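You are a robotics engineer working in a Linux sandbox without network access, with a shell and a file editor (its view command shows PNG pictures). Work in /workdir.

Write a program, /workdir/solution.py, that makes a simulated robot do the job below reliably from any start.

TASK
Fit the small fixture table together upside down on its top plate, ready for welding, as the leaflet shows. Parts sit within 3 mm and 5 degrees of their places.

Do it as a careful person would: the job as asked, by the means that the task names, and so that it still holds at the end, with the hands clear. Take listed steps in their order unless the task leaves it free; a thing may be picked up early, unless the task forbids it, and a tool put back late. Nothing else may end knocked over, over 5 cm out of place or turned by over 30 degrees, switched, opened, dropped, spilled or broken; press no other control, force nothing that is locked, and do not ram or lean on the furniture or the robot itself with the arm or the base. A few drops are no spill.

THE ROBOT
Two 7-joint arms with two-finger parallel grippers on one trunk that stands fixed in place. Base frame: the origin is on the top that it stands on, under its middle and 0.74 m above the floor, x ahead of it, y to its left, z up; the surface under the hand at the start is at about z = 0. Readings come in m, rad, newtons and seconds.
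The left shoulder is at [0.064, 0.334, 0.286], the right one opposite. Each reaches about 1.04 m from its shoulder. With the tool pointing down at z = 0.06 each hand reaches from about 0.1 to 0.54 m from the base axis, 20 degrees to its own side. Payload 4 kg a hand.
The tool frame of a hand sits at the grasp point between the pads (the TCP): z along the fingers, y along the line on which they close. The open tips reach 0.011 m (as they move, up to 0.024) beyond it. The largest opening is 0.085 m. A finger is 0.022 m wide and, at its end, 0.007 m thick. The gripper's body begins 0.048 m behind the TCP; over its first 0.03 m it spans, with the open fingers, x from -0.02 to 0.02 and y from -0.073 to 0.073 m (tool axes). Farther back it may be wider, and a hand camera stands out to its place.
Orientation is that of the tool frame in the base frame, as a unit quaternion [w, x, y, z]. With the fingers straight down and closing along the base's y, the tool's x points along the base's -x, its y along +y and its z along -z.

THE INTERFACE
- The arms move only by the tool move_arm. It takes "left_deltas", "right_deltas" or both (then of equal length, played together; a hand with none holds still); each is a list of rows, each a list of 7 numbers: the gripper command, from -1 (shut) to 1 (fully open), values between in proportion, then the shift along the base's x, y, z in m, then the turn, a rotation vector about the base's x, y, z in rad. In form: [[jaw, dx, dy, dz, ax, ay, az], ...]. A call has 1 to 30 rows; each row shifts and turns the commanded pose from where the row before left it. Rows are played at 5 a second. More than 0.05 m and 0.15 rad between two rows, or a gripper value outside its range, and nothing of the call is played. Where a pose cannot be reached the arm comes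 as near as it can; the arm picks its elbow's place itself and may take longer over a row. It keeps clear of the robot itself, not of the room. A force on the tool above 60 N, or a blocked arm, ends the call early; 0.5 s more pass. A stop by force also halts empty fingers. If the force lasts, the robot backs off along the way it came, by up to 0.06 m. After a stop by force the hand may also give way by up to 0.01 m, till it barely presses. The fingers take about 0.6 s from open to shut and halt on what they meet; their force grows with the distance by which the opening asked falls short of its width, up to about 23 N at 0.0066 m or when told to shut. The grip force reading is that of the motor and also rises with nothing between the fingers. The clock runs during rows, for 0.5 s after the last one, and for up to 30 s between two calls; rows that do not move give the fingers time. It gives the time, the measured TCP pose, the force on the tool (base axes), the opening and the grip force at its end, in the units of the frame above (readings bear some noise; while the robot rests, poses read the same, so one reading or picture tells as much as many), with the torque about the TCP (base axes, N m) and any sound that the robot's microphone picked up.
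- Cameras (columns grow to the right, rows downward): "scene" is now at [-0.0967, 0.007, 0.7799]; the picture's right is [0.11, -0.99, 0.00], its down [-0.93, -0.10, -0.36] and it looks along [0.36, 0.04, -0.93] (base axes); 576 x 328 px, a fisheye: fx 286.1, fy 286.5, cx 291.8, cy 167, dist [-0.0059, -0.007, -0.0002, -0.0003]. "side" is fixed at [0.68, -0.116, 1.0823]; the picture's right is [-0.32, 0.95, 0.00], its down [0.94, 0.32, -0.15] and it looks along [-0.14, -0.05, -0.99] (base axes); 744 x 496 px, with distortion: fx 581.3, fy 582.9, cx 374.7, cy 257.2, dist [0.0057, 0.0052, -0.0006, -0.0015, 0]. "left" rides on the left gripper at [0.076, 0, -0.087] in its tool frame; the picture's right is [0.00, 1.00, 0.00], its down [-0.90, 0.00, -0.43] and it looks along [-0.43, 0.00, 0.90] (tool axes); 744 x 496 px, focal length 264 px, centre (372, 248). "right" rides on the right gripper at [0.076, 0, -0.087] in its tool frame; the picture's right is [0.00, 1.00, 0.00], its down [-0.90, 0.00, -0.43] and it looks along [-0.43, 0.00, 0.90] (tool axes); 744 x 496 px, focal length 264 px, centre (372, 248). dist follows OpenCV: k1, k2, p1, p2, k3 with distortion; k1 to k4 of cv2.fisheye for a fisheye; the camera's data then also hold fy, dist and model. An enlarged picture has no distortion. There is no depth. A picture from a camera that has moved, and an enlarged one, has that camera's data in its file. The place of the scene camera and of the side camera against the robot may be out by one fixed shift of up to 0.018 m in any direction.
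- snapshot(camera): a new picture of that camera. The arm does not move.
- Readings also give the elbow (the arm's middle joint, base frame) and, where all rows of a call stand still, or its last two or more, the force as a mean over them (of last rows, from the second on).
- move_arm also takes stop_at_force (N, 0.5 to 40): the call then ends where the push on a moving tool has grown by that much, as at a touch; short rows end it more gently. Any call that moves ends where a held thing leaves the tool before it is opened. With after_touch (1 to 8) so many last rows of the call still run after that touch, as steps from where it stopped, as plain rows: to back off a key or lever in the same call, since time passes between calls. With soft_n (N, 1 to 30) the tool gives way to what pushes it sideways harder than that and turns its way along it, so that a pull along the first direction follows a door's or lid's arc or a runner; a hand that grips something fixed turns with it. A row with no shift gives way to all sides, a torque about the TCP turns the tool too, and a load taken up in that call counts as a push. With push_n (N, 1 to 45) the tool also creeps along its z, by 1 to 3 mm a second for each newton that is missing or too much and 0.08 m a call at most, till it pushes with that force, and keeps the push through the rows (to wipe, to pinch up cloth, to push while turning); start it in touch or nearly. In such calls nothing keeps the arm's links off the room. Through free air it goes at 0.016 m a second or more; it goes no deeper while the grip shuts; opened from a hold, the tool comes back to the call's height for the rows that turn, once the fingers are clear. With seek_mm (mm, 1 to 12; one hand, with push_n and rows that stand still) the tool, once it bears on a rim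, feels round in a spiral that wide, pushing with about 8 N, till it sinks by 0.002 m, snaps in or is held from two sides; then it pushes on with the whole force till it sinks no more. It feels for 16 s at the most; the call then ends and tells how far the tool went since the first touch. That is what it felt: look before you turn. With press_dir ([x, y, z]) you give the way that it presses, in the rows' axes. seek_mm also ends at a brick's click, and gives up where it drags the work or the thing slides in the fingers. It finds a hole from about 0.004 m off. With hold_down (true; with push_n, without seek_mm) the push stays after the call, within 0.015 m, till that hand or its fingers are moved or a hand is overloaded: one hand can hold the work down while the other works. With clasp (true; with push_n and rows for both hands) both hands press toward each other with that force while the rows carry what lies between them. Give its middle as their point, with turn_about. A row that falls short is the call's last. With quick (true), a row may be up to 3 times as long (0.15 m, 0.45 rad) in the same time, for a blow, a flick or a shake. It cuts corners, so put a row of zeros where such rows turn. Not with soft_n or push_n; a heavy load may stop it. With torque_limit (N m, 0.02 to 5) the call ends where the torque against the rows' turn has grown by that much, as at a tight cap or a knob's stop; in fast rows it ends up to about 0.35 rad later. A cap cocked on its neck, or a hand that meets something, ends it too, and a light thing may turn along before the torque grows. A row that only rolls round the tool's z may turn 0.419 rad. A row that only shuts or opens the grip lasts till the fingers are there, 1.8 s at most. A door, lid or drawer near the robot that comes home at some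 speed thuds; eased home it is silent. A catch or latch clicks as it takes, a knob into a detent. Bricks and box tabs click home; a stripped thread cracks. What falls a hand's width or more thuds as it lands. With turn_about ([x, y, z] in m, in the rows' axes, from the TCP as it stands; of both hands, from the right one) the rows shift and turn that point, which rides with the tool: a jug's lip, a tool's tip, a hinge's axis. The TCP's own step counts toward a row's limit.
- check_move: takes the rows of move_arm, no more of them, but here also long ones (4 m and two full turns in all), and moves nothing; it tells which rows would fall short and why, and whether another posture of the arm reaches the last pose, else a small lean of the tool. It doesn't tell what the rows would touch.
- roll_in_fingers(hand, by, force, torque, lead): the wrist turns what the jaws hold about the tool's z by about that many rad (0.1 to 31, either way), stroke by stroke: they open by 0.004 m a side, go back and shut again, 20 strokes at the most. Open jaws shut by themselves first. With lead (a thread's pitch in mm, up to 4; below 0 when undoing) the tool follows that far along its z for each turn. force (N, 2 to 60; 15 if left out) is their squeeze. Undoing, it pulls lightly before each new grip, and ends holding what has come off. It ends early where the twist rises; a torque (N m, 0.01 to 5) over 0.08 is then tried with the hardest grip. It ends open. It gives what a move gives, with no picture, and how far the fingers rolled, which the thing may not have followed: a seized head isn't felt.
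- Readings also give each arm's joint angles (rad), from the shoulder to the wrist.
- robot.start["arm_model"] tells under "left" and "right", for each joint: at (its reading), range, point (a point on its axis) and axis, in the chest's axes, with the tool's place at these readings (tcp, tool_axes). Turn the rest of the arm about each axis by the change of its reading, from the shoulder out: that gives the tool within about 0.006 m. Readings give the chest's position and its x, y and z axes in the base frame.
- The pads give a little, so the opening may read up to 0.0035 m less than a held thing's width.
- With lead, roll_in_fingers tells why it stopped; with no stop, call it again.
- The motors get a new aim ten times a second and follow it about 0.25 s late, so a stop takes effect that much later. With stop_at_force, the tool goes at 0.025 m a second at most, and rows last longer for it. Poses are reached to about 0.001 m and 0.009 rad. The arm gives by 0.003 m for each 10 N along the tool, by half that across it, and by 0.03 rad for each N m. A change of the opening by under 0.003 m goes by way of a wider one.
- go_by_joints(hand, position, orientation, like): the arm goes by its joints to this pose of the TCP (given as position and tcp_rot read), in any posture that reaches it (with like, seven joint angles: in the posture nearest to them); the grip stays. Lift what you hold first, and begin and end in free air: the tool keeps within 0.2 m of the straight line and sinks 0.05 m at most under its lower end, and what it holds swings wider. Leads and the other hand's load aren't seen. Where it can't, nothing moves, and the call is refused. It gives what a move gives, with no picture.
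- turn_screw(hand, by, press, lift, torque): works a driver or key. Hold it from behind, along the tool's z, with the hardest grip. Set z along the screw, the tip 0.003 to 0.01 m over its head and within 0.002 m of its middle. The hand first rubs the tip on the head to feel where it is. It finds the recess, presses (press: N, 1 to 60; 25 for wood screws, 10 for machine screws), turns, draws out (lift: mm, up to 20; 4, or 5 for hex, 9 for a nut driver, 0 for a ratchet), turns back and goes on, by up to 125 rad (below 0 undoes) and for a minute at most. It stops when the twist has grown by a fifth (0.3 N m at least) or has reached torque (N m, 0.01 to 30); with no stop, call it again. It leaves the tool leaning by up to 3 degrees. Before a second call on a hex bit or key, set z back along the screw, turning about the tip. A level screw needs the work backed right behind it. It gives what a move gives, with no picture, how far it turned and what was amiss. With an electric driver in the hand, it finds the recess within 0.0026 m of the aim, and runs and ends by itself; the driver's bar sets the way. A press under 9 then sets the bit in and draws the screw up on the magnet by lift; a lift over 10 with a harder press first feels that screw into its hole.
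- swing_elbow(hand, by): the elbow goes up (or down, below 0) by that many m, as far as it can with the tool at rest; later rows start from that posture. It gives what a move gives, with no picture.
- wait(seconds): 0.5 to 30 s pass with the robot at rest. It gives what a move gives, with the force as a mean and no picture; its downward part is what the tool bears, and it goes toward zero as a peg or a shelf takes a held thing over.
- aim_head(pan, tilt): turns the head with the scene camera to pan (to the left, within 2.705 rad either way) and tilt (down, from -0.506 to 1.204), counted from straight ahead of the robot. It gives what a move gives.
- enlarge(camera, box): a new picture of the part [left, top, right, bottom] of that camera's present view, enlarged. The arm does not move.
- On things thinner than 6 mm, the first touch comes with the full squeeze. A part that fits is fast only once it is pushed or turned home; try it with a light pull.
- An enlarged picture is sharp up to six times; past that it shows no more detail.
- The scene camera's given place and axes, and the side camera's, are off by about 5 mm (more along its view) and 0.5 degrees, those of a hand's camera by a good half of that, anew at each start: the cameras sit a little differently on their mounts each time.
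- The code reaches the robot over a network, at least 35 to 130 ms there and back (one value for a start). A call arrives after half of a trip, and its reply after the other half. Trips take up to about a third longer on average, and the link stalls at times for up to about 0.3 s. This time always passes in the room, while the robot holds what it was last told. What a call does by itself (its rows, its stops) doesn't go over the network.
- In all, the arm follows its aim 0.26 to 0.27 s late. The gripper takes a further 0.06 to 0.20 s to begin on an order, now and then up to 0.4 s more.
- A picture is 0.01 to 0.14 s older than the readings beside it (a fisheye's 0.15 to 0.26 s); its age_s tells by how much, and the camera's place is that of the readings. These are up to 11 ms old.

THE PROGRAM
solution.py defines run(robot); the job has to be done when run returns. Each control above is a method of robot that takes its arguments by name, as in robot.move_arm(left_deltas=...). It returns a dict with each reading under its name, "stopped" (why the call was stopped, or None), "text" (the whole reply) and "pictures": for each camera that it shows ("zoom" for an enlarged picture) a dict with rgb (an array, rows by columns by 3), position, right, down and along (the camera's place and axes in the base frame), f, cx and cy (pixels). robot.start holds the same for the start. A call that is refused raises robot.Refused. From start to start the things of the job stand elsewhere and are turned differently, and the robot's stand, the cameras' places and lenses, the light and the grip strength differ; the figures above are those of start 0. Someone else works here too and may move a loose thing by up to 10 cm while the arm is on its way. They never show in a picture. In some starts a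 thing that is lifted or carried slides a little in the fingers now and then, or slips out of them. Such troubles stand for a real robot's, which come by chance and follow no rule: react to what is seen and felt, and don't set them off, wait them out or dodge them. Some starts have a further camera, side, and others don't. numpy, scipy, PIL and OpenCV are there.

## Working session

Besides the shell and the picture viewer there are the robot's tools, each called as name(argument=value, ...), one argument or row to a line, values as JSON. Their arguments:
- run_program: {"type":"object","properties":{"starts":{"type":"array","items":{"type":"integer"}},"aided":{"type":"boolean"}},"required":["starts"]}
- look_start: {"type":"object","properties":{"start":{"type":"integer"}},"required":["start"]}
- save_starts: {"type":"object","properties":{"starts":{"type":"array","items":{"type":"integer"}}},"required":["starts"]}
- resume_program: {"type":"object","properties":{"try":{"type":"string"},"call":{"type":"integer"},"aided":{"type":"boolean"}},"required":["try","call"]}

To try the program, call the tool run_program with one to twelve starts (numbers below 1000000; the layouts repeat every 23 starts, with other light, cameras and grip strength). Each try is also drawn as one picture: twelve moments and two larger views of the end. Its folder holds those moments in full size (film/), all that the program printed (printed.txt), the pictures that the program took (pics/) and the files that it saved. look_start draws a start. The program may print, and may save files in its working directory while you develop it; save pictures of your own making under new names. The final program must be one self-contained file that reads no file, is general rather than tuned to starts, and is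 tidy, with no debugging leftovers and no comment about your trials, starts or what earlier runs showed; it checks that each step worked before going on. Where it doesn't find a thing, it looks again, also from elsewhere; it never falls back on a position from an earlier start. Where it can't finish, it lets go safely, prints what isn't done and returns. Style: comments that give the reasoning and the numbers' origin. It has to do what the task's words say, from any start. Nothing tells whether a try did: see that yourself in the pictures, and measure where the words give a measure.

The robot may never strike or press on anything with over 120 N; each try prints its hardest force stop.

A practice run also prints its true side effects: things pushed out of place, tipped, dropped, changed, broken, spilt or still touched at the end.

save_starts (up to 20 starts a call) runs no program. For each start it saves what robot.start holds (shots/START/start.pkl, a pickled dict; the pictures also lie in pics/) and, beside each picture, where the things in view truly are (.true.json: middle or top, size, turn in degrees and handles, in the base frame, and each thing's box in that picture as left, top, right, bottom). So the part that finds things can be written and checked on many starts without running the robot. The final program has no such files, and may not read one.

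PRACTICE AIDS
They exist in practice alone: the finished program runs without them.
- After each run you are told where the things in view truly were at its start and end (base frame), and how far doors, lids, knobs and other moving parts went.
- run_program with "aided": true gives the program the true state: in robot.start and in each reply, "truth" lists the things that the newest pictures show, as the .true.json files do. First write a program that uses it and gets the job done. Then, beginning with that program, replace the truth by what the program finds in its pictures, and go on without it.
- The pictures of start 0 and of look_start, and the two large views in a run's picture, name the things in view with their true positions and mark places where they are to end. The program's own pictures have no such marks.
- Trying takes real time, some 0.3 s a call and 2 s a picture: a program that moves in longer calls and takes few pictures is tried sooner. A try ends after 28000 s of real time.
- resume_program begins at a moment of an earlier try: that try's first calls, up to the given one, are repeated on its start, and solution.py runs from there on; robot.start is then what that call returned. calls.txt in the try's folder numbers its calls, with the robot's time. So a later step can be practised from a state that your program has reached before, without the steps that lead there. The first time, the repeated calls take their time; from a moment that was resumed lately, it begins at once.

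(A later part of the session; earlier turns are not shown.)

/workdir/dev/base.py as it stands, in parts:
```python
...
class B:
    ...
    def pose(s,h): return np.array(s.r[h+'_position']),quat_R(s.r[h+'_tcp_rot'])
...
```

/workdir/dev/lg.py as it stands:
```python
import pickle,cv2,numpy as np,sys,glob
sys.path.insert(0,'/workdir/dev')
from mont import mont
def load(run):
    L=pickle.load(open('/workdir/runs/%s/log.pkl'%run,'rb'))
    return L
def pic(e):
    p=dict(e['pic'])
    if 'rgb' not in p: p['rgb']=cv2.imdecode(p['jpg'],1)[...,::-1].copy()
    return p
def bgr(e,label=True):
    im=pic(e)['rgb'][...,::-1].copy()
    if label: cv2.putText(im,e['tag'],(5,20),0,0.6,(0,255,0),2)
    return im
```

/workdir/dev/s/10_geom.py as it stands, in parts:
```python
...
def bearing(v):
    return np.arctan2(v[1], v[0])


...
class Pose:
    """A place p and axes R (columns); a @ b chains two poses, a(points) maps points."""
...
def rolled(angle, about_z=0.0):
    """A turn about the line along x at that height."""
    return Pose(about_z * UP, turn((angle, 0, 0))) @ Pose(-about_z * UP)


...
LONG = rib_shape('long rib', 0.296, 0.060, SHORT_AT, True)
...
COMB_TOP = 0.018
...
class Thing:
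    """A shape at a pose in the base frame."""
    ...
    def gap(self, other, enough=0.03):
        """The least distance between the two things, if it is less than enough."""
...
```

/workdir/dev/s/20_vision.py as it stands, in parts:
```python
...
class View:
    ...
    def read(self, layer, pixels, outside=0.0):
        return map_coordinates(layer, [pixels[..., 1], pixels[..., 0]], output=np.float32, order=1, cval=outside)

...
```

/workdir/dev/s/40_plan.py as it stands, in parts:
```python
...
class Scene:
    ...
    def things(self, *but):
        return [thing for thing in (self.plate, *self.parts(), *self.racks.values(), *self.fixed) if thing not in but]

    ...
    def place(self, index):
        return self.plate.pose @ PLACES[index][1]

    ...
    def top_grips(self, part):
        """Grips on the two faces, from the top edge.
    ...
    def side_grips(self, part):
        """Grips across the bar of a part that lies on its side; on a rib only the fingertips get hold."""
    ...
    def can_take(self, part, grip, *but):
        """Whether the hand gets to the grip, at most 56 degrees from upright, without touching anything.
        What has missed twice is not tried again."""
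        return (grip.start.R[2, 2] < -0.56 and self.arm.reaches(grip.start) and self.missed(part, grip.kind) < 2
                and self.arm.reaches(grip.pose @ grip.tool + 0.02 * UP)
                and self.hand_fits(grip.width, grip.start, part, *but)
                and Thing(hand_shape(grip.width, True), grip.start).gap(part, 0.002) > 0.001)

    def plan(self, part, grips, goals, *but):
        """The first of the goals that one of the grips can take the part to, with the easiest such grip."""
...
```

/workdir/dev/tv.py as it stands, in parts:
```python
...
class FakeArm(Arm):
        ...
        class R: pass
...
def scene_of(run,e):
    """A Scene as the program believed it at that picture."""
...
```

```bash
cd /workdir && sed -n 351,700p dev/s/50_job.py; cat dev/build.sh; cat dev/hook_drop.py
```

```text
        """Adds a part of that shape in whatever way it lies: roughly from the view, then from both its sides.

        A middling match may have only one edge right, so it is looked at once more, and the others are tried too.
        """
        best, found = GOOD, None
        for pose in self.rough_poses(shape, view, around):
            for _ in range(2 if best < SURE else 0):
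                match, part = self.lie_of(shape, pose, [view] + self.both_sides(pose, 0.15))
                if match > best:
                    best, found = match, part
                if not GOOD - 0.1 < match < SURE:
                    break
                pose = level(part.pose((0, 0, MIDDLE[shape])), bearing(part.pose.R[:, 0]))
        if found:
            self.note(found)
        return found

    def find_lost(self, around):
        """Searches for the parts that are missing, outward from a point. What fell may have moved others."""
        scene = self.scene
        for target in self.stops(around):
            yaws = self.crosswise(Pose(target, scene.plate.pose.R))
            views = self.look(target, yaws, 0.2, 0.38, floor=0.2)
            self.track_plate(views)
            for check in (True, False):
                for view, shape in itertools.product(views, (FRAME, SHORT, LONG)):
                    while scene.missing(shape) and self.add_fallen(shape, view, target):
                        pass
                if check:
                    self.check_parts(views)
            if len(scene.parts()) == len(PLACES):
                return
        raise GiveUp('a part is lost')

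    def inspect(self, plan):
        """Measures the part from close by; tells whether it is still about where the plan has it.

        Where all stands in order, one view edge on will do. Else its neighbours are measured with it.
        """
        scene, part, before = self.scene, plan.part, plan.part.pose
        near = [other for other in scene.loose if other is not part and other.gap(part, 0.05) < 0.05]
        if all(map(scene.stands, [part, *near])) and not scene.missed(part):
            yaw = bearing(plan.grip.pose.R[:, 0])
            views = self.look(part.pose((0, 0, part.shape.high[2])), (yaw, yaw + np.pi), 0.2, 0.27, 0)
            if self.measure(part, views, STANDING[part.shape]) > GOOD:
                return np.linalg.norm(part.pose.p - before.p) < 0.01
            part.pose = before
        views = self.both_sides(before)
        for other in near:
            pose = other.pose
            if self.measure(other, views, STANDING[other.shape] if scene.stands(other) else ANYHOW) < SURE:
                other.pose = pose
        if self.measure_anew(part, views):
            return np.linalg.norm(part.pose.p - before.p) < 0.01
        scene.forget(part)
        self.find_lost(before.p)
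        return False

    # -- handling

    def check_hold(self):
        if self.held and self.arm.opening < self.held.shape.high[1]:        # half the part's thickness
            raise Dropped

    def pick(self, part, grip):
        """Grips the part and eases it off its support; tells whether the fingers got there."""
        arm, start, take = self.arm, grip.start, grip.pose @ grip.tool
        back = arm.within_reach(start @ Pose(-RUN_UP * UP))
        arm.jaw = jaw_for(grip.width)
        self.travel(back)
        if grip.kind == 'top' or part.shape is FRAME:
            blocked = arm.feel(start, 8)
        else:
            # The tips go down to what the rib lies on, then back by as much as they reach out in shutting.
            touched = arm.feel(start @ Pose(0.006 * UP), 4)
            depth = (start.inverse() @ arm.pose).p[2]
            blocked = depth < -0.002
            start = take = start @ Pose((depth - 0.0013 * touched) * UP)
            arm.move([take])
        if blocked:
            arm.move([back], step=0.015)
            return False
        if np.linalg.norm(take.p - start.p) > 0.001:    # the hand rises with the edge that it lifts
            for share in np.linspace(0.25, 1, 4):
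                arm.jaw = jaw_for(grip.width + share * (LOOSE[part.shape] - grip.width))
                arm.move([start + share * (take.p - start.p + 0.004 * UP)])
        arm.grip(SHUT)
        across = 0.036 if grip.kind == 'side' and part.shape is not FRAME else 2 * part.shape.high[1]
        if arm.opening > across + 0.0025:       # it is askew, or something else is caught with it
            self.let_go(grip.width)
            return False
        # The pads centre and square the part; only the errors in their plane stay in the grip.
        slip = (grip.pose @ grip.tool).inverse() @ arm.pose
        self.in_hand = (grip.tool @ Pose(slip.p * (1, 0, 1), turn(rotvec(slip.R) * (0, 1, 0)))).inverse()
        self.scene.forget(part)
        self.held = part
        self.check_hold()
        way = grip.pose.R[:, 2] if grip.pose.R[2, 2] > 0.97 else UP     # out of a slot in the part's own plane
        lift = SKIM if part.shape is FRAME and self.scene.stands(part) else COMB_TOP + 0.004
        arm.move([arm.within_reach(arm.aim + lift * way)], step=0.008)
        self.check_hold()
        return True

    def drag(self, rib, grip, goal):
        """Draws a flat rib to the goal under the fingertips.

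        Pressed with 14 N, over four times its weight, they hold it better than the bench does. The fingers
        give by 2 mm before it follows. The arm gives too, so the hand is sent on by as much as it lags, unless
        it pulls more than friction explains; that is taken back before it lifts off, or it would spring on.
        """
        arm = self.arm
        arm.jaw = jaw_for(grip.width)
        self.travel(arm.within_reach(grip.start + RUN_UP * UP))
        if arm.feel(grip.start + -0.01 * UP, 4):
            end = (goal @ grip.tool).p + 0.002 * unit(goal.p - rib.pose.p)
            arm.rub(arm.pose.p, 14)
            if (arm.rub(end, 14) or arm.rub(end, 14)) and np.hypot(*arm.force[:2]) < 11:
                arm.rub(2 * end - arm.pose.p, 14)
            arm.rub(arm.pose.p, 14)
            rib.pose = goal
        arm.rise_to(arm.aim.p[2] + RUN_UP)

    def let_go(self, width):
        """Opens, and draws the fingers off along their length."""
        arm, self.held = self.arm, None
        arm.grip(jaw_for(width))
        arm.move([arm.within_reach(arm.aim @ Pose(-RUN_UP * UP))], step=0.02)

    def skim(self, goal):
        """Shifts the held part straight to the goal, if that way is clear, at a third of the usual speed.

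        A frame is tall and stands near the bench's edge, so it is lifted no more than it has to be.
        """
        scene, legs = self.scene, self.arm.legs(goal, 0, [])
        return all(scene.room(Thing(hand_shape(0.03), pose)) > 0.01
                   and scene.room(Thing(self.held.shape, pose @ self.in_hand + 0.003 * UP)) > SKIM
                   for pose in itertools.chain(*legs)) and self.arm.follow(legs, 1)

    def set_down(self, spot, width):
        """Lowers the held part onto the bench or a rack till it bears there."""
        part, tool = self.held, spot @ self.in_hand.inverse()
        if not (part.shape is FRAME and self.scene.stands(part) and self.skim(tool + SKIM * UP)):
            self.check_hold()
            self.travel(tool + SLACK * UP)
        self.arm.feel(tool + -0.004 * UP)
        self.check_hold()
        self.let_go(width)
        part.pose = spot
        self.scene.loose.append(part)

    def put_back(self):
        """Lifts the held part clear and stands it where it can wait; failing that, lowers it where it is."""
        arm, part = self.arm, self.held
        arm.rise_to(arm.aim.p[2] + max(ENTRY.values()) + SLACK)
        self.check_hold()
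        part.pose = arm.aim @ self.in_hand
        grip = Grip('top', 0, part.pose, self.in_hand.inverse(), arm.aim, WIDE[part.shape])
        plan = self.scene.plan(part, [grip], self.scene.homes(part))
        if plan:
            self.set_down(plan.goal, grip.width)
        else:
            self.lower()

    def lower(self):
        self.arm.feel(Pose(at_height(self.arm.aim.p, 0.02), self.arm.aim.R))
        self.let_go(self.arm.opening + 0.012)

    def seat(self, place, sure):
        """Lowers the held part into its place on the plate; tells whether it went in.

        sure: whether the part is level and at a known height in the fingers.
        """
        arm, scene, shape = self.arm, self.scene, self.held.shape
        clear = max(ENTRY.values()) + SLACK + 0.01
        for offsets in ((0,), (0, -0.0025, 0.0025), (0, -0.005, 0.005, -0.0075, 0.0075)):
            for rise in (clear, clear + 0.06):
                self.travel(scene.plate.pose @ place @ self.in_hand.inverse() + rise * UP)
                if self.track_plate([arm.view()]):
                    break
            tool = scene.plate.pose @ place @ self.in_hand.inverse()
            if not scene.hand_fits(LOOSE[shape], tool + ENTRY[shape] * UP):     # the plate has been moved
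                return False
            if not sure:
                self.grip_anew(place)
                self.track_plate([arm.view()])
                tool = scene.plate.pose @ place @ self.in_hand.inverse()
            self.travel(tool + (ENTRY[shape] + SLACK + 0.003) * UP)
            arm.feel(tool + (ENTRY[shape] + 0.003) * UP)
            if any(self.work_in(tool + offset * heading(yaw_of(tool.R))) for offset in offsets):
                return True
            sure = False
        return False

    def work_in(self, tool):
        """Down to the first touch, then round and round under a light push till the part sinks.

        Slots and notches leave half a millimetre to either side, less than the hand can be sure of.
        After each round the middle moves to where the hand really was, which yields to whatever guides
        the part. Sideways the hand is the softer, so it goes farther that way; at 6 N of push the
        friction is well under the 10 N that would drag the plate.
        """
        arm, axes, middle = self.arm, turn(yaw_of(tool.R) * UP), tool.p

        def home():
            self.check_hold()
            return arm.pose.p[2] < tool.p[2] + 0.0012       # a tab on the plate is 4 mm higher

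        def sink():
            arm.feel(Pose(at_height(arm.aim.p, tool.p[2] - 0.003), tool.R))
            return home()

        self.check_hold()
        arm.own_up()
        arm.move([Pose(at_height(p, arm.aim.p[2] + 0.0015), tool.R) for p in (arm.aim.p, middle)], step=0.002)
        if sink():
            return True
        sizes = [1, 1.6]
        while sizes:
            size, top, reached = sizes.pop(0), arm.pose.p[2], []
            for step in ((0, 0.0017, 0), (-0.0012, 0, 0), (0, -0.0017, 0), (0.0012, 0, 0)):
                before = arm.pose.p[2]
                arm.rub(middle + size * axes @ step, 6)
                if home() or (arm.pose.p[2] < before - 0.0015 and sink()):
                    return True
                reached.append(arm.pose.p)
            middle = np.mean(reached, axis=0)
            if arm.pose.p[2] < top - 0.002:     # it has got past one edge and stands on the next
                sizes = [1, 1.6]
        return self.caught(middle, axes[:, 0])

    def caught(self, middle, along):
        """Whether the held part is in its slots though the hand is too high, as after a slide in the fingers.

        Lifted by 1 mm, a part that stands on top moves lengthwise freely; one in its slots gives
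        some 6 N for each mm past their play, either way.
        """
        arm, forces = self.arm, []
        arm.own_up()
        centre = Pose(at_height(middle, arm.aim.p[2] + 0.001), arm.aim.R)
        for shift in (-0.0016, 0.0016):
            arm.move([centre + shift * along] * 3)
            forces.append(arm.force @ along)
        arm.move([centre])
        arm.rub(middle, 10)
        self.check_hold()
        return forces[0] - forces[1] > 4

    def grip_anew(self, place):
        """Stands the part beside its place, where it rests level at a known height, and grips it afresh."""
        arm, shape = self.arm, self.held.shape
        inward = -np.sign((place.R.T @ place.p)[1])
        rest = self.scene.plate.pose @ place @ Pose((REST[shape][0], REST[shape][1] * inward, ENTRY[shape]))
        tool = self.in_hand.inverse()
        tool = rest @ Pose((*tool.p[:2], GRIP[shape][2]), tool.R)
        self.travel(tool + (SLACK + 0.012) * UP)
        arm.feel(tool + -0.004 * UP)
        self.check_hold()
        arm.grip(jaw_for(LOOSE[shape]))
        arm.move([tool], step=0.005)
        arm.grip(SHUT)
        self.in_hand = Pose(at_height(tool.p, arm.pose.p[2]), tool.R).inverse() @ rest
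        arm.rise_to(tool.p[2] + SLACK)
        self.check_hold()

    def advance(self, plan, index):
        """Makes one move toward filling that place, and checks what came of it."""
        scene, part = self.scene, plan.part
        to_plate = self.at_place(Thing(part.shape, plan.goal), index)
        plan = self.inspect(plan) and scene.plan(part, scene.grips(part, plan.grip.kind), [plan.goal])
        if not plan:
            return
        stands, misses = scene.stands(part), scene.misses
        scene.misses = misses + [(plan.grip.kind, part.pose)]
        if plan.grip.kind == 'face':
            self.drag(part, plan.grip, plan.goal)
        elif self.pick(part, plan.grip):
            scene.misses = misses
            if not to_plate:
                self.set_down(plan.goal, plan.grip.width)
            elif self.seat(scene.plate.pose.inverse() @ plan.goal, stands):
                self.let_go(WIDE[part.shape] - 0.005)
                scene.fitted[index], part.pose = part, scene.place(index)
                views = self.over_plate()
                self.track_plate(views)
                self.check_parts(views)
            else:
                self.put_back()

    def plan_for(self, index):
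        """The next move. While none is found, fallen parts are sought afresh and less room is asked for."""
        scene = self.scene
        for scene.spare in SPARE:
            plan = scene.next_plan(index)
            if plan:
                return plan
            scene.misses = []
            for part in [part for part in scene.loose if not scene.stands(part)]:
                scene.forget(part)
                self.find_lost(part.pose.p)
        raise GiveUp(f'no {PLACES[index][0].name} can be gripped')

    def assemble(self):
        scene, arm = self.scene, self.arm
        for _ in range(60):     # ten parts, and room for mishaps
            if len(scene.parts()) < len(PLACES):
                self.find_lost(arm.pose.p)
            if len(scene.fitted) == len(PLACES):
                return
            index = min(set(range(len(PLACES))) - set(scene.fitted))
            try:
                self.advance(self.plan_for(index), index)
            except Dropped:
                self.held = None
                arm.own_up()
                arm.rise_to(arm.aim.p[2] + 0.06)
            except NoWay:
                if self.held:
                    self.lower()
        raise GiveUp('too many tries have failed')

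    def withdraw(self):
        """Sets down what is still held, and takes the hand clear."""
        if self.held:
            self.lower()
        self.arm.rise_to(HIGH)


def run(robot):
    job = Job(robot)
    try:
        job.survey()
        job.assemble()
        print('All ten parts are seen at their places.')
    except (GiveUp, robot.Refused) as reason:
        fitted = job.scene.fitted if job.scene else {}
        left = [shape.name for index, (shape, _) in enumerate(PLACES) if index not in fitted]
        print(f'Not done: {reason}. Not fitted: {", ".join(left)}.')
    if job.arm:
        job.withdraw()
#!/bin/bash
# build.sh [dev [extra file]]
cd /workdir/dev/s
python - "$@" <<'P'
import sys,glob
parts=[open(f).read().strip('\n') for f in sorted(glob.glob('[0-8]*.py'))]
s='\n\n\n'.join(parts)+'\n'
if len(sys.argv)>2: s+='\n\n'+open(sys.argv[2]).read()
if len(sys.argv)>1: s+=open('90_dev.py').read()
compile(s,'solution.py','exec'); open('/workdir/solution.py','w').write(s)
P
_D = dict(rng=None, left=4, seen=None)
_P = {'long rib': 0.33, 'short rib': 0.33, 'leg frame': 0.6}
def _HOOK(job, kw):
    """Practice only: opens the fingers for a moment somewhere along a carry."""
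    if not job or not job.held or 'travel' not in _S['stack'] or len(kw) > 1: return
    if _D['rng'] is None: _D['rng'] = np.random.default_rng(int(abs(job.robot.start['left_position'][0] + job.robot.start['left_elbow'][1]) * 1e4))
    if _D['seen'] is job.in_hand or 'grip_anew' in _S['stack']: return
    _D['seen'] = job.in_hand; key = list(kw)[0]; rows = [list(r) for r in kw[key]]; rng = _D['rng']
    frame = job.held.shape is FRAME
    if len(rows) < 5 or _D['left'] <= (0 if frame and len(job.scene.fitted) >= 8 else 1) or rng.random() > _P[job.held.shape.name]: return
    _D['left'] -= 1; r = int(rng.integers(1, min(17, len(rows) - 1)))
    for row in rows[r:r + 3]: row[0] = float(jaw_for(0.05 if frame else 0.022))
    _log('HOOK', job.held.shape.name[:5], '%d/%d' % (r, len(rows)))
    if len(rows) < 30: rows = (rows[:r + 3] + [[-1.0] + [0.0] * 6] * 3)[:30]
    return {key: rows}
```

```bash
cd /workdir && cat dev/s/90_dev.py; cat dev/tr.sh; python dev/brief.py 027 | grep -E "start(9|34|27|31) " | fold -w 220
```

```text
# ================= development recorder (never part of the final file) =================
import pickle, sys, traceback, functools, time as _time
np.set_printoptions(precision=1, suppress=True, linewidth=200)
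_out = open('trace.txt', 'w')
_S = dict(t=0, depth=0, truth=[], n=0, pics=[], hist=[], stack=[], job=None, r=None, last={}, notes=[])
_SH = {'long rib': LONG, 'short rib': SHORT, 'red leg frame': FRAME}
_HOOK = globals().get('_HOOK')
def _log(*a): print('%6.1f c%.0f #%d' % (_S['t'], _time.process_time(), _S['n']), ' ' * _S['depth'], *a, file=_out, flush=True)
def _vs(th):
    c = [t for t in _S['truth'] if _SH.get(t['name'], PLATE if 'plate' in t['name'] else LEAFLET if 'leaf' in t['name'] else None) is th.shape]
    if not c: return ''
    t = min(c, key=lambda t: np.linalg.norm(t['centre'] - th.pose.p)); y = np.radians(t['yaw'])
    d = turn(-y * UP) @ (th.pose.p - t['centre']) * 1e3
    return 'vs truth %s yaw %.1f tilt %.1f/%s' % (d, np.degrees(wrap(2 * (bearing(th.pose.R[:, 0]) - y)) / 2), np.degrees(np.arccos(min(1, th.pose.R[2, 2]))), t['tilt'])
def _f(v):
    if isinstance(v, Thing): return '%s@%s' % (v.shape.name, _f(v.pose))
    if isinstance(v, Shape): return v.name
    if isinstance(v, Plan): return 'PLAN %s %s goal %s' % (_f(v.part), _f(v.grip), _f(v.goal))
    if isinstance(v, Grip): return '[%s cost %.2f tool-tilt %.0f roll %.0f]' % (v.kind, v.cost, np.degrees(np.arccos(-v.start.R[2, 2])), np.degrees(np.arcsin(v.pose.R[2, 1])))
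    if isinstance(v, Pose): return '(%.4f %.4f %.4f y%.1f t%.0f)' % (*v.p, np.degrees(bearing(v.R[:, 0])), np.degrees(np.arccos(np.clip(v.R[2, 2], -1, 1))))
    if isinstance(v, (float, np.floating)): return '%.2f' % v
    if isinstance(v, np.ndarray) and v.shape == (3,): return '[%.3f %.3f %.3f]' % tuple(v)
    if isinstance(v, tuple) and len(v) < 5: return ' '.join(map(_f, v))
    if isinstance(v, (bool, np.bool_, int, np.integer)) or v is None: return str(v)
    if isinstance(v, list): return 'x%d' % len(v)
    return '.'
class _Robot:
    def __init__(s, robot): s._r = robot; s.start = robot.start; s.Refused = robot.Refused; _S['truth'] = robot.start.get('truth') or []
    def __getattr__(s, name):
        def call(**kw):
            job = _S['job']
            if _HOOK and name == 'move_arm': kw = _HOOK(job, kw) or kw
            try: r = getattr(s._r, name)(**kw)
            except s.Refused as e: _log('REFUSED', name, e); raise
            _S['n'] += 1; _S['t'] = r.get('time', _S['t']); _S['truth'] = r.get('truth') or _S['truth']
            read = {k: v for k, v in r.items() if k not in ('pictures', 'arm_model')}
            if 'left_position' in r: _S['r'] = read
            _S['hist'].append((name, list(_S['stack']), read))
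            for t in r.get('truth') or []:
                if 'plate' in t['name'] or 'leaf' in t['name']:
                    o = _S['last'].get(t['name'], t); _S['last'][t['name']] = t
                    if np.linalg.norm(np.subtract(o['centre'], t['centre'])) > 0.0015: _log('MOVED', t['name'], o['centre'], t['centre'], o['yaw'], t['yaw'])
            if name in ('snapshot', 'enlarge'):
                p = dict(r['pictures'][kw['camera'] if name == 'snapshot' else 'zoom'])
                p['jpg'] = cv2.imencode('.jpg', p.pop('rgb')[..., ::-1], [cv2.IMWRITE_JPEG_QUALITY, 96, cv2.IMWRITE_JPEG_SAMPLING_FACTOR, cv2.IMWRITE_JPEG_SAMPLING_FACTOR_444])[1]
                st = dict(corr=job.arm.correction, things=[(t.shape.name, t.pose.p, t.pose.R) for t in job.scene.things()],
                          racks={k.name: (t.pose.p, t.pose.R) for k, t in job.scene.racks.items()},
                          fitted={k: (t.pose.p, t.pose.R) for k, t in job.scene.fitted.items()},
                          held=job.held and (job.held.shape.name, job.in_hand.p, job.in_hand.R)) if job and job.scene else {}
                _S['pics'].append(dict(tag='/'.join(_S['stack'][-3:]), n=_S['n'], cam=kw['camera'], pic=p, read=_S['r'], truth=r.get('truth'), **st))
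                _log('picture', len(_S['pics']) - 1)
            elif name == 'swing_elbow': _log('  elbow', kw['by'], r[kw['hand'] + '_elbow'], np.array(r[kw['hand'] + '_position']) * 1e3 - job.arm.aim.p * 1e3, r.get('stopped') or '')
            elif name == 'check_move':
                if 'short' in r['text'] or _S['n'] < 12: _log('  CHECK', r['text'][:170])
            elif name == 'wait' and job and job.arm:
                e = np.array(r[job.arm.side + '_position']) - job.arm.aim.p
                if np.linalg.norm(e) > 0.0015: _log('  rest error', e * 1e3)
            elif name == 'go_by_joints': _log('  by joints', np.array(kw['like']), r.get('stopped') or '')
            elif name == 'move_arm' and job and job.arm:
                a = job.arm; h = a.side; p = np.array(r[h + '_position']); opts = {k: v for k, v in kw.items() if 'deltas' not in k and k != 'press_dir'}
                ex = [l for l in r['text'].split('\n') if 'short' in l or 'sound' in l or 'heard' in l or 'left the' in l]
                if opts or r['stopped'] or ex or 'caught' in _S['stack'] or np.linalg.norm(p - a.aim.p) > 0.006 and len(kw.get(h + '_deltas', ())) < 30:
                    _log('  move', list(opts), 'pos-aim', turn(-yaw_of(a.aim.R) * UP) @ (p - a.aim.p) * 1e3, 'z %.1f' % (p[2] * 1e3), 'F', turn(-yaw_of(a.aim.R) * UP) @ r[h + '_contact_force'], 'o %.1f' % (r[h + '_opening'] * 1e3), (r['stopped'] or '')[:40], [l[:90] for l in ex] or '')
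            return r
        return call
def _trace(cls, name):
    fn = getattr(cls, name)
    @functools.wraps(fn)
    def w(self, *a, **k):
        if cls is Job: _S['job'] = self
        job = _S['job']; quiet = name in ('measure', 'measure_anew', 'track_plate', 'doubted', 'rough_poses', 'lie_of', 'next_plan', 'plan_for', 'route', 'add_standing', 'look', 'travel', 'note'); c0 = _time.process_time()
        if not quiet: _log('>', name, *map(_f, a))
        _S['depth'] += 1; _S['stack'].append(name)
        try: r = fn(self, *a, **k)
        except Exception as e: _log('!', name, repr(e), [(t['centre'], t['yaw'], t['tilt']) for t in _S['truth'] if job.held and _SH.get(t['name']) is job.held.shape] if name in ('advance',) else ''); raise
        finally: _S['depth'] -= 1; _S['stack'].pop()
        cpu = _time.process_time() - c0
        if name == 'measure':
            if 'measure_anew' in _S['stack']: pass
            elif r > (0.5 if 'lie_of' not in _S['stack'] else 2) or 'inspect' in _S['stack'][-1:] or 'check_parts' in _S['stack'][-1:]: _log('<', name, _f(float(r)), _f(a[0]), _vs(a[0]), _f(_S.get('match')))
        elif name == 'measure_anew': _log('<', name, _f(r), _f(a[0]), _vs(a[0]))
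        elif name == 'doubted':
            if r: _log('<', name, r, _f(a[0]), _f(_S.get('match')), _f(_S.get('fitted')), _vs(a[0]))
        elif name == 'track_plate': _log('<', name, _f(r), _f(_S.get('match')), _f(self.scene.plate), _vs(self.scene.plate))
        elif name == 'route':
            if r is None or cpu > 1.5 or len(r) > 3: _log('<', name, r and 'legs %d height %.3f' % (len(r), r[1][0].p[2]), 'cpu %.1f' % cpu)
        elif name == 'next_plan': _log('<', name, _f(r), 'cpu %.1f' % cpu)
        elif name == 'look':
            if not r: _log('<', name, 'NO VIEW', *map(_f, a))
        elif name == 'lie_of': _log('<', name, _f(r), _vs(r[1]), 'cpu %.1f' % cpu)
        elif name == 'note': _log('<', name, _f(a[0]), 'loose' if a[0] in self.scene.loose else 'fitted')
        elif name == 'survey': _log('<', name, [t.shape.name[:2] for t in self.scene.loose], [_f(t) + _vs(t) for t in self.scene.fixed if t.shape is LEAFLET], self.arm.correction * 1e3)
        elif name in ('work_in', 'caught', 'grip_anew', 'pick'): _log('<', name, _f(r), self.held and _vs(Thing(self.held.shape, self.arm.pose @ self.in_hand)))
        elif r is not None and name not in ('head_view', 'both_sides', 'over_plate', 'plan_for'): _log('<', name, _f(r), 'cpu %.1f' % cpu if cpu > 1.5 else '')
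        return r
    setattr(cls, name, w)
for _n in [n for n, f in vars(Job).items() if callable(f) and n[0] != '_' and n not in ('check_hold', 'crosswise', 'stops', 'at_place', 'measure_from')]: _trace(Job, _n)
for _n in ('next_plan', 'route'): _trace(Scene, _n)
_fit = fit
def fit(*a, **k):
    r = _fit(*a, **k); _S['match'] = tuple(map(float, r)); _S['fitted'] = a[0].pose; return r
_run = run
def run(robot):
    try: _run(_Robot(robot))
    except Exception: _log(traceback.format_exc()); print('CRASH', traceback.format_exc()[-300:])
    finally:
        _log('END'); pickle.dump(_S['pics'], open('log.pkl', 'wb')); pickle.dump(_S['hist'], open('hist.pkl', 'wb'))
#!/bin/bash
# tr.sh RUN from to
awk -v a=$2 -v b=$3 '{ n=substr($3,2)+0 } n>=a && n<=b' /workdir/runs/$1/trace.txt | grep -v "picture\|> both\|> check_parts\|elbow\|> over_pl\|> let_go\|> advance\|> inspect" | sed 's/  */ /g' | cut -d' ' -f4- | cut -c1-${4:-170}
027_start9 | 0#37 aside skimT | 0#51 !!drop#62 LOST#63 fallenl | 0#75 aside HOOK long  15/17#90 | 0#94 aside skimT | 0#108 w0 | 1#136 aside | 1#155 anew HOOK long  2/5#187 !!drop#188 LOST#189 fallenl | 1#201 anew w1 | 2#
243 HOOK long  11/16#254 !!drop#255 LOST#256 fallenl doubt doubt | 0#276 aside skimF | 0#295 anew w0 | 2#336 aside | 2#355 aside skimF !!drop#366 LOST#367 fallenl | 2#379 aside | 2#397 w0 | 3#426 DRAG#435 | 3#446 LOST#45
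4 fallenl moved#466 | 3#466 DRAG#474 | 3#484 LOST#492 fallenl moved#505 NOPLAN#505 LOST#505 fallenl | 3#517 DRAG#525 | 3#535 LOST#543 fallenl moved#556 | 3#556 DRAG#564 | 3#574 LOST#582 fallenl moved#594 NOPLAN#594 LOST#
594 fallenl | 3#607 DRAG#615 | 3#625 LOST#633 fallenl moved#645 | 3#645 DRAG#653 | 3#662 LOST#670 fallenl moved#683 NOPLAN#683 LOST#683 fallenl | 3#695 DRAG#703 | 3#712 LOST#720 fallenl moved#733 | 3#733 DRAG#741 | 3#750
 DRAG#758 MOVED slotted top plate [0.45, 0.135, 0.003] [0.45, 0.126, 0.003] 180.0 -179.0#763 | 3#766 LOST#774 fallenl moved#786 | 3#786 DRAG#794 | 3#804 DRAG#812 MOVED slotted top plate [0.45, 0.126, 0.003] [0.45, 0.12, 
0.003] -179.0 -179.0#817 | 3#819 LOST#827 fallenl moved#839 | 3#839 DRAG#848 | 3#859 LOST#867 fallenl moved#879 | 3#879 aside NOPLAN#898 LOST#898 fallenl | 3#910 DRAG#918 | 3#928 LOST#936 fallenl moved#948 | 3#948 aside 
!!drop#964 LOST#965 fallenl | 3#977 aside | 3#996 DRAG#1004 | 3#1014 LOST#1022 fallenl moved#1034 NOPLAN#1034 LOST#1034 fallenl | 3#1046 DRAG#1054 | 3#1063 LOST#1071 fallenl moved#1084 | 3#1084 aside | 3#1103 DRAG#1111 |
 3#1120 LOST#1128 fallenl moved#1140 NOPLAN#1140 LOST#1140 fallenl | 3#1153 DRAG#1161 | 3#1172 LOST#1180 fallenl moved#1192 | 3#1192 DRAG#1200 | 3#1210 LOST#1218 fallenl moved#1231 NOPLAN#1231 LOST#1231 fallenl | 3#1243 
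DRAG#1251 | 3#1262 LOST#1270 fallenl moved#1283 | 3#1283 DRAG#1291 | 3#1302 LOST#1310 fallenl moved#1322 NOPLAN#1322 LOST#1322 fallenl | 3#1335 DRAG#1343 | 3#1354 LOST#1362 fallenl moved#1374 | 3#1374 DRAG#1382 !!assembl
e GiveUp('too many tries have failed') #1391 END t2238.4 cpu595
027_start27 REFUSED go_by_joints it found no way there; nothing moved#1 JOINTS#9 | 0#37 w0 | 1#65 HOOK long  5/30#75 !!drop#77 LOST#78 fallenl | 1#90 aside | 1#109 HOOK long  3/30#127 !!drop#129 LOST#130 SHORT#136 JOINTS
#138 fallenl | 1#146 DRAG#154 | 1#163 | 1#171 aside HOOK long  9/29#186 JOINTS#190 | 1#195 anew !!drop#220 LOST#221 fallenl | 1#234 aside skimT | 1#249 aside | 1#269 w1 | 2#299 SHORT#300 JOINTS#302 w1 | 3#332 aside skimT
 | 3#346 aside | 3#365 moved#373 | 3#373 !!drop#389 LOST#390 fallenl | 3#402 anew w2 doubt LOST#458 SHORT#459 JOINTS#461 NOTRACK#469 NOTRACK#473 NOTRACK#477 doubt !!assemble GiveUp('a part is lost') #498 END t783.0 cpu12
5
027_start31 | 0#35 aside skimF | 0#49 caught w9 | 1#90 w2 | 2#121 w0 | 3#150 w9F anew HOOK long  3/5#195 !!drop#196 LOST#197 fallenl doubt doubt | 1#217 DRAG#225 | 1#234 anew w1 | 3#277 DRAG#285 | 3#293 aside | 3#313 HOO
K long  13/30#331 !!drop#333 LOST#334 fallenl doubt doubt | 1#355 | 1#363 aside HOOK long  16/22#378 JOINTS#381 | 1#386 anew caught w9 doubt LOST#447 !!assemble GiveUp('a part is lost') #476 END t660.2 cpu101
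027_start34 | 0#35 aside skimF HOOK leg f 16/18#45 !!drop#46 LOST#47 fallenl | 0#59 HOOK long  2/27#69 !!drop#70 LOST#71 fallenl | 0#83 DRAG#91 | 0#100 BLOCKED#112 | 0#112 BLOCKED#124 | 0#124 w9F anew HOOK long  2/5#169 
!!drop#170 LOST#171 fallenl doubt fallenl | 0#199 aside | 0#218 DRAG#226 | 0#235 w0 doubt LOST#271 fallenl | 1#283 DRAG#291 | 1#300 DRAG#309 | 1#320 LOST#328 fallenl doubt fallenl moved#356 | 1#356 DRAG#365 | 1#375 LOST#
383 fallenl moved#395 NOPLAN#395 LOST#395 fallenl LOST#407 fallenl | 1#420 DRAG#428 | 1#437 BLOCKED#449 | 1#449 BLOCKED#461 | 1#461 LOST#469 fallenl moved#482 | 1#482 DRAG#490 | 1#499 DRAG#507 | 1#517 LOST#525 fallenl do
ubt fallenl moved#554 | 1#554 DRAG#562 | 1#572 LOST#580 fallenl moved#592 NOPLAN#592 LOST#592 fallenl LOST#604 fallenl | 1#617 DRAG#625 | 1#634 BLOCKED#646 | 1#646 BLOCKED#658 | 1#658 LOST#666 fallenl moved#679 | 1#679 D
RAG#687 | 1#696 DRAG#704 | 1#714 DRAG#722 MOVED slotted top plate [0.45, 0.135, 0.003] [0.451, 0.142, 0.003] -180.0 180.0#727 | 1#730 moved#738 | 1#738 aside | 1#757 LOST#765 fallenl moved#778 | 1#778 aside | 1#797 DRAG#
805 | 1#816 LOST#824 fallenl moved#836 | 1#836 DRAG#844 | 1#854 LOST#862 fallenl moved#874 NOPLAN#874 LOST#874 fallenl LOST#886 fallenl | 1#900 DRAG#908 | 1#917 BLOCKED#929 | 1#929 BLOCKED#941 | 1#941 LOST#949 fallenl mo
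ved#962 | 1#962 DRAG#970 | 1#979 DRAG#988 | 1#998 LOST#1006 fallenl doubt fallenl moved#1034 | 1#1034 DRAG#1042 | 1#1052 LOST#1060 fallenl moved#1072 NOPLAN#1072 LOST#1072 fallenl LOST#1084 fallenl | 1#1098 DRAG#1106 | 1
#1115 BLOCKED#1127 | 1#1127 BLOCKED#1139 | 1#1139 LOST#1147 fallenl moved#1160 | 1#1160 DRAG#1168 | 1#1177 DRAG#1186 | 1#1196 LOST#1204 fallenl doubt fallenl moved#1232 | 1#1232 DRAG#1241 | 1#1251 LOST#1259 fallenl moved
#1271 NOPLAN#1271 LOST#1271 fallenl LOST#1283 fallenl | 1#1296 DRAG#1304 | 1#1313 BLOCKED#1325 | 1#1325 BLOCKED#1337 | 1#1337 LOST#1345 fallenl moved#1358 !!assemble GiveUp('too many tries have failed') #1358 END t2381.5
 cpu821
```

```bash
cd /workdir && dev/tr.sh 027_start9 420 520 190 | grep -v "^ *move \[\]" | head -90
```

```text
#421 rest error [-0.2 0.2 3.2]
#425 rest error [1.8 0.2 0.9]
#426 < track_plate True 0.86 0.81 0.90 plate@(0.4499 0.1350 0.0023 y-180.0 t0) vs truth [ 0.1 0. -0.7] yaw 0.0 tilt 0.0/0
#426 < next_plan PLAN long rib@(0.4498 0.1348 0.0068 y0.0 t90) [face cost 0.00 tool-tilt 0 roll 90] goal (0.4498 0.1688 0.0068 y-180.0 t90) cpu 1.4
#429 rest error [0.5 2.1 1.3]
#434 rest error [1.2 1.6 1.4]
#435 < measure_anew True long rib@(0.4497 0.1341 0.0068 y0.1 t90) vs truth [ 0.3 -0.1 -0.2] yaw 0.1 tilt 90.0/90
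#435 < inspect True 
#435 > drag long rib@(0.4497 0.1341 0.0068 y0.1 t90) [face cost 0.00 tool-tilt 0 roll 90] (0.4498 0.1688 0.0068 y-180.0 t90)
#438 move ['stop_at_force'] pos-aim [-0.5 2.3 7.8] z 30.1 F [-0.4 0.3 0.8] o 50.4 stopped in row 11 (left hand): the force 
#439 move ['push_n'] pos-aim [ 1.2 -0.2 -0.7] z 29.4 F [-1.3 -3.2 12.6] o 52.2 
#440 move ['push_n'] pos-aim [12.1 1.2 0.6] z 30.0 F [ 4.5 -2.1 18.3] o 47.7 
#441 move ['push_n'] pos-aim [9.8 0.9 0.6] z 30.0 F [0.5 0.4 0.2] o 50.2 stopped in row 5 (left hand): the held t ['stopped in row 5 (left hand): the held thing left the tool; the commanded 
#442 move ['push_n'] pos-aim [ 0.6 -1.2 -4. ] z 26.0 F [ 0.8 -3.5 8. ] o 50.9 
#443 move ['push_n'] pos-aim [ 1.3 -2.1 -0.3] z 25.7 F [-0.5 -5.8 14.4] o 51.4 
#444 move ['push_n'] pos-aim [ 0. -0.2 0.1] z 25.8 F [-1.2 -3.9 14.3] o 51.4 
#445 move [] pos-aim [ 1. 0.8 -36.6] z 34.2 F [0.2 0.3 0.4] o 49.8 stopped in row 3 (left hand): the held t ['stopped in row 3 (left hand): the held thing left the tool; the commanded pose i
#446 < next_plan PLAN long rib@(0.4498 0.1688 0.0068 y-180.0 t90) [face cost 0.00 tool-tilt 0 roll 90] goal (0.4498 0.1428 0.0068 y-180.0 t90) cpu 3.5
#449 rest error [-1.3 1. 1.3]
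#453 rest error [-2.7 2.4 -2.6]
#454 < measure_anew False long rib@(0.4497 0.1706 0.0072 y-179.9 t92) vs truth [ -0.3 -20.4 -13.8] yaw 0.1 tilt 91.8/0
#454 > find_lost [0.450 0.169 0.007]
#457 rest error [-2.3 -1.5 -3.2]
#458 < track_plate True 0.96 0.97 0.95 plate@(0.4500 0.1350 0.0023 y180.0 t0) vs truth [ 0. -0. -0.7] yaw -0.0 tilt 0.0/0
#458 > add_fallen long rib . [0.450 0.169 0.000]
#458 < rough_poses x3 
#461 rest error [-1.1 -1.2 -1.9]
#465 rest error [-1.8 0.7 -3.5]
#466 < lie_of 0.99 long rib@(0.4501 0.1338 0.0068 y0.1 t90) vs truth [-0.1 0.2 -0.2] yaw 0.1 tilt 90.0/90 cpu 9.6
#466 < note long rib@(0.4501 0.1338 0.0068 y0.1 t90) loose
#466 < add_fallen long rib@(0.4501 0.1338 0.0068 y0.1 t90) cpu 10.1
#466 < inspect False cpu 12.5
#466 < next_plan PLAN long rib@(0.4501 0.1338 0.0068 y0.1 t90) [face cost 0.00 tool-tilt 0 roll 90] goal (0.4500 0.1678 0.0068 y-179.9 t90) cpu 1.3
#469 rest error [-1.9 -0.7 -0.3]
#473 rest error [-4.3 -1.2 0.6]
#474 < measure_anew True long rib@(0.4500 0.1338 0.0068 y0.1 t90) vs truth [-0. 0.2 -0.2] yaw 0.1 tilt 90.0/90
#474 < inspect True 
#474 > drag long rib@(0.4500 0.1338 0.0068 y0.1 t90) [face cost 0.00 tool-tilt 0 roll 90] (0.4500 0.1678 0.0068 y-179.9 t90)
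#477 move ['stop_at_force'] pos-aim [ 0.1 -0.7 7.6] z 29.9 F [ 0.1 -0.8 0.8] o 50.1 stopped in row 11 (left hand): the force 
#478 move ['push_n'] pos-aim [ 0. 0.4 -0.2] z 29.7 F [-2.4 -1.8 10.7] o 50.7 
#479 move ['push_n'] pos-aim [11.5 1.7 -0.5] z 29.2 F [ 7.6 -0.5 12.4] o 51.2 
#480 move ['push_n'] pos-aim [ 0.4 -0. -4.3] z 25.4 F [2.1 0.5 9. ] o 50.8 
#481 move ['push_n'] pos-aim [ 0.9 0.4 -0.1] z 25.3 F [ 2.5 -1.3 12.7] o 51.3 
#482 move ['push_n'] pos-aim [ 0. 0.3 -0.1] z 25.2 F [ 0.8 -0.9 13.8] o 51.5 
#483 move [] pos-aim [ -1.6 -1. -38.7] z 31.5 F [-0.5 -0.5 -0.1] o 50.0 stopped in row 3 (left hand): the held t ['stopped in row 3 (left hand): the held thing left the tool; the commanded p
#484 < next_plan PLAN long rib@(0.4500 0.1678 0.0068 y-179.9 t90) [face cost 0.00 tool-tilt 0 roll 90] goal (0.4501 0.1438 0.0068 y-179.9 t90) cpu 3.2
#487 rest error [ 0.6 -0.9 1.4]
#492 < measure_anew False long rib@(0.4487 0.1699 0.0064 y-179.7 t91) vs truth [ -1.3 -21.1 -14.6] yaw 0.3 tilt 90.7/0
#492 > find_lost [0.450 0.168 0.007]
#495 rest error [-1.4 1.9 -0. ]
#496 < track_plate True 0.96 0.97 0.94 plate@(0.4499 0.1351 0.0023 y180.0 t0) vs truth [ 0.1 -0.1 -0.7] yaw -0.0 tilt 0.0/0
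#496 > add_fallen long rib . [0.450 0.168 0.000]
#496 < rough_poses x3 
#499 rest error [-0.6 1. -2.6]
#504 rest error [-1.6 -2.5 -1. ]
#505 < lie_of 0.98 long rib@(0.4500 0.1339 0.0068 y0.0 t90) vs truth [-0. 0.1 -0.2] yaw 0.0 tilt 90.0/90 cpu 8.9
#505 < note long rib@(0.4500 0.1339 0.0068 y0.0 t90) loose
#505 < add_fallen long rib@(0.4500 0.1339 0.0068 y0.0 t90) cpu 9.4
#505 < inspect False cpu 11.7
#505 < next_plan None cpu 1.3
#505 > find_lost [0.450 0.134 0.007]
#509 < track_plate True 0.83 0.73 0.96 plate@(0.4503 0.1351 0.0023 y-180.0 t0) vs truth [-0.3 -0.1 -0.7] yaw 0.0 tilt 0.0/0
#509 > add_fallen long rib . [0.450 0.134 0.000]
#509 < rough_poses x3 
#512 rest error [ 0.4 0.2 -1.6]
#516 rest error [ 1. -1.1 -2.4]
#517 < lie_of 0.99 long rib@(0.4502 0.1340 0.0068 y0.0 t90) vs truth [-0.2 -0. -0.2] yaw 0.0 tilt 90.0/90 cpu 9.2
#517 < note long rib@(0.4502 0.1340 0.0068 y0.0 t90) loose
#517 < add_fallen long rib@(0.4502 0.1340 0.0068 y0.0 t90) cpu 9.7
#517 < next_plan PLAN long rib@(0.4502 0.1340 0.0068 y0.0 t90) [face cost 0.00 tool-tilt 0 roll 90] goal (0.4502 0.1680 0.0068 y-180.0 t90) cpu 1.3
```

```bash
cd /workdir && cat dev/tv.py dev/show.py dev/showz.py dev/ed.py
```

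```text
import sys,time; sys.path.insert(0,'/workdir/dev')
from lg import *
for f in sorted(glob.glob('/workdir/dev/s/[0-8]*.py')): exec(compile(open(f).read(),f,'exec'))
np.set_printoptions(precision=2,suppress=True,linewidth=170)
SH={'long rib':LONG,'short rib':SHORT,'red leg frame':FRAME}
BY={'long rib':LONG,'short rib':SHORT,'leg frame':FRAME,'plate':PLATE,'leaflet':LEAFLET}
def view(e,corr=None):
    if corr is None: corr=e.get('corr',np.zeros(6))
    return View(pic(e),np.zeros(6) if e['cam']=='scene' else corr,None if e['cam']=='scene' else e['read'][e['cam']+'_opening'])
def known(e): return [Thing(BY[n],Pose(p,R)) for n,p,R in e['things'] if n in BY]
def tthing(t):
    return Thing(SH.get(t['name'],PLATE),level(t['centre'] if t['name'] in SH else [*t['centre'][:2],0.0025],np.radians(t['yaw'])))
def draw(v,things,others=(),z=1):
    im=np.clip(v.rgb[...,::-1],0,255).astype('u1'); im[v.clear==0]=im[v.clear==0]//2+60
    im=cv2.resize(im,None,fx=z,fy=z,interpolation=cv2.INTER_CUBIC)
    for t in things:
        point,normal,rim,_=v.outline(t,[o for o in others if o is not t],t.shape in (LONG,SHORT)); pixel,found=v.seek(t,point,normal,rim,0); u=v.project(t.pose(point))
        ok=found&(np.abs(((u-pixel)*normal).sum(1))<1)
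        for q,o in zip(u,ok): cv2.circle(im,tuple(np.int32(((q+.5)*z-.5)*16)),14,(0,255,0) if o else (255,0,255),-1,cv2.LINE_AA,4)
    return im
def diff(t,tt):
    d=tt.pose.inverse()@t.pose
    if d.R[0,0]<0: d=d@level((0,0,0),np.pi)
    return np.r_[d.p*1e3,np.degrees(rotvec(d.R))]
def calib(L):
    return next(e['corr'] for e in L if 'corr' in e and e['corr'].any())
class FakeArm(Arm):
    def __init__(s,start,side,read=None):
        class R: pass
        r=R(); r.start=start; Arm.__init__(s,r,side)
        if read: s.take(read); s.aim=s.pose
def scene_of(run,e):
    """A Scene as the program believed it at that picture."""
    n=int(run.split('start')[1]); st=pickle.load(open('/workdir/shots/%d/start.pkl'%(n if n<25 else n%23),'rb'))
    arm=FakeArm(st,e['cam'],e['read']); arm.correction=e['corr']
    T=known(e); sc=Scene(arm,T[0]); sc.fixed+=[t for t in T if t.shape is LEAFLET]
    for k,(p,R) in e['racks'].items(): sc.racks[BY[k]]=Thing(RACK[BY[k]],Pose(p,R))
    for t in T:
        if t.shape in (LONG,SHORT,FRAME):
            i=next((i for i,(p,R) in e['fitted'].items() if np.allclose(p,t.pose.p)),None)
            if i is None: sc.loose.append(t)
            else: sc.fitted[i]=t
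    return sc
def job_of(run,e):
    j=Job(None); j.scene=scene_of(run,e); j.arm=j.scene.arm; return j
def vs(th,truth):
    c=[t for t in truth if SH.get(t['name']) is th.shape]; t=min(c,key=lambda t:np.linalg.norm(t['centre']-th.pose.p)); y=np.radians(t['yaw'])
    return np.r_[turn(-y*UP)@(th.pose.p-t['centre'])*1e3,np.degrees(wrap(2*(bearing(th.pose.R[:,0])-y))/2),np.degrees(np.arccos(min(1,th.pose.R[2,2])))-t['tilt']]
exec(open('/workdir/dev/tv.py').read())
# show.py RUN k k k ... : pictures with what was believed
run=sys.argv[1]; L=load(run); ims=[]
for k in sys.argv[2:]:
    e=L[int(k)]; v=view(e); T=known(e); im=draw(v,[t for t in T if t.shape is not LEAFLET],T,1); cv2.putText(im,'%s #%d'%(k,e['n']),(5,20),0,0.6,(0,255,255),2); ims.append(im)
while len(ims)%2 and len(ims)>1: ims.append(ims[0]*0)
cv2.imwrite('/tmp/o.png',np.vstack([np.hstack(ims[i:i+2]) for i in range(0,len(ims),2)]))
exec(open('/workdir/dev/tv.py').read())
# showz.py RUN x y n n ...: crops round a point of the pictures taken just before call n, with what was believed after
run=sys.argv[1]; L=load(run); c=np.array([float(sys.argv[2]),float(sys.argv[3]),0.02]); rows=[]
for n in map(int,sys.argv[4:]):
    k=max(i for i,e in enumerate(L) if e['n']<=n); T=known(L[min(k+1,len(L)-1)]); row=[]
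    for e in L[k-1:k+1]:
        v=view(e); im=draw(v,[t for t in T if t.shape is not LEAFLET],T,2); u,w=np.int32(v.project(c)*2); im=cv2.copyMakeBorder(im,400,400,400,400,0)[w+200:w+600,u:u+800].copy()
        cv2.putText(im,'#%d'%e['n'],(5,20),0,0.6,(0,255,255),2); row.append(im)
    rows.append(np.hstack(row))
cv2.imwrite('/tmp/o.png',np.vstack(rows))
def sub(name,old,new,count=1):
    import glob
    path=name if '/' in name else glob.glob('/workdir/dev/s/*%s*'%name)[0]
    s=open(path).read(); assert s.count(old)>=1,(path,old); open(path,'w').write(s.replace(old,new,count))
```

```bash
cd /workdir && cat > /tmp/a.py <<'E'
exec(open('/workdir/dev/tv.py').read())
run='027_start9'; L=load(run)
k=max(i for i,e in enumerate(L) if e['n']<=435); e=L[k]; print(k)
sc=scene_of(run,e)
for t in sc.things(): print(t.shape.name,t.pose.p*1e3,np.degrees(bearing(t.pose.R[:,0])).round(1),np.degrees(np.arccos(t.pose.R[2,2])).round(0), 'fitted' if t in sc.fitted.values() else '')
rib=[t for t in sc.loose if t.shape is LONG][0]
print('side grips', sum(sc.can_take(rib,g) for g in sc.side_grips(rib)))
goal=sc.place(3)
for rack, y, way, side in itertools.product(sc.racks.values(), (0, 0.022, 0.04, 0.05), (-1, 1), (-1, 1)):
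    bed = Thing(rib.shape, rack.pose @ Pose((0, way * y, COMB_TOP + 0.002)) @ rolled(side * np.pi / 2))
    g=min(bed.gap(o) for o in sc.things(rib,rack))
    if g>0.009:
        n=sum(sc.can_take(bed,q,rib) for q in sc.top_grips(bed))
        print(bed.pose.p,side,g,n,bool(sc.plan(bed,sc.top_grips(bed),[goal],rib)))
E
python /tmp/a.py; dev/tr.sh 027_start9 330 425 190 | grep "next_plan"
```

```text
62
plate [449.87 134.99   2.34] -180.0 0.0 
leg frame [239.35 330.27  57.71] 168.5 0.0 
short rib [217.29 134.97  23.5 ] 90.0 0.0 
short rib [172.29 134.99  23.64] 90.0 0.0 
short rib [127.3  135.01  23.78] 90.0 0.0 
short rib [ 82.3  135.03  23.92] 90.0 0.0 
long rib [449.84 134.82   6.84] 0.0 90.0 
leg frame [663.93 340.36  57.5 ] -0.0 0.0 
long rib [449.88  78.49  20.84] -180.0 0.0 fitted
long rib [449.86 191.49  20.84] -180.0 0.0 fitted
long rib [449.86 226.99  20.85] -180.0 0.0 fitted
rack [750.1  175.12   0.  ] 90.0 0.0 
rack [149.8 135.    0. ] 90.0 0.0 
column [  59.9 -330.     0. ] 0.0 0.0 
column [ 59.9 330.    0. ] 0.0 0.0 
post [0. 0. 0.] 0.0 0.0 
leaflet [ 544.87 -158.4     0.  ] -173.8 0.0 
side grips 12
[0.79 0.18 0.02] -1 0.01702423100883803 6 True
[0.79 0.18 0.02] 1 0.02099659705180079 0 False
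[0.8  0.18 0.02] -1 0.02697046638873362 6 True
[0.8  0.18 0.02] 1 0.03 0 False
#336 < next_plan PLAN long rib@(0.5434 0.2718 0.0067 y14.2 t100) [side cost 0.00 tool-tilt 10 roll -80] goal (0.4498 0.1348 0.0068 y0.0 t90) cpu 0.2
#355 < next_plan PLAN leg frame@(0.7162 0.1036 0.0575 y-90.0 t0) [top cost 0.00 tool-tilt 0 roll 0] goal (0.6562 0.3436 0.0575 y0.0 t0) cpu 1.5
#379 < next_plan PLAN leg frame@(0.7089 0.1604 0.0678 y95.6 t7) [top cost 0.00 tool-tilt 7 roll -1] goal (0.6639 0.3404 0.0575 y-0.0 t0) cpu 0.1
#397 < next_plan PLAN long rib@(0.8176 0.1751 0.0231 y90.0 t0) [top cost 2.20 tool-tilt 21 roll -7] goal (0.4499 0.2273 0.0208 y-0.0 t0) cpu 0.3
```

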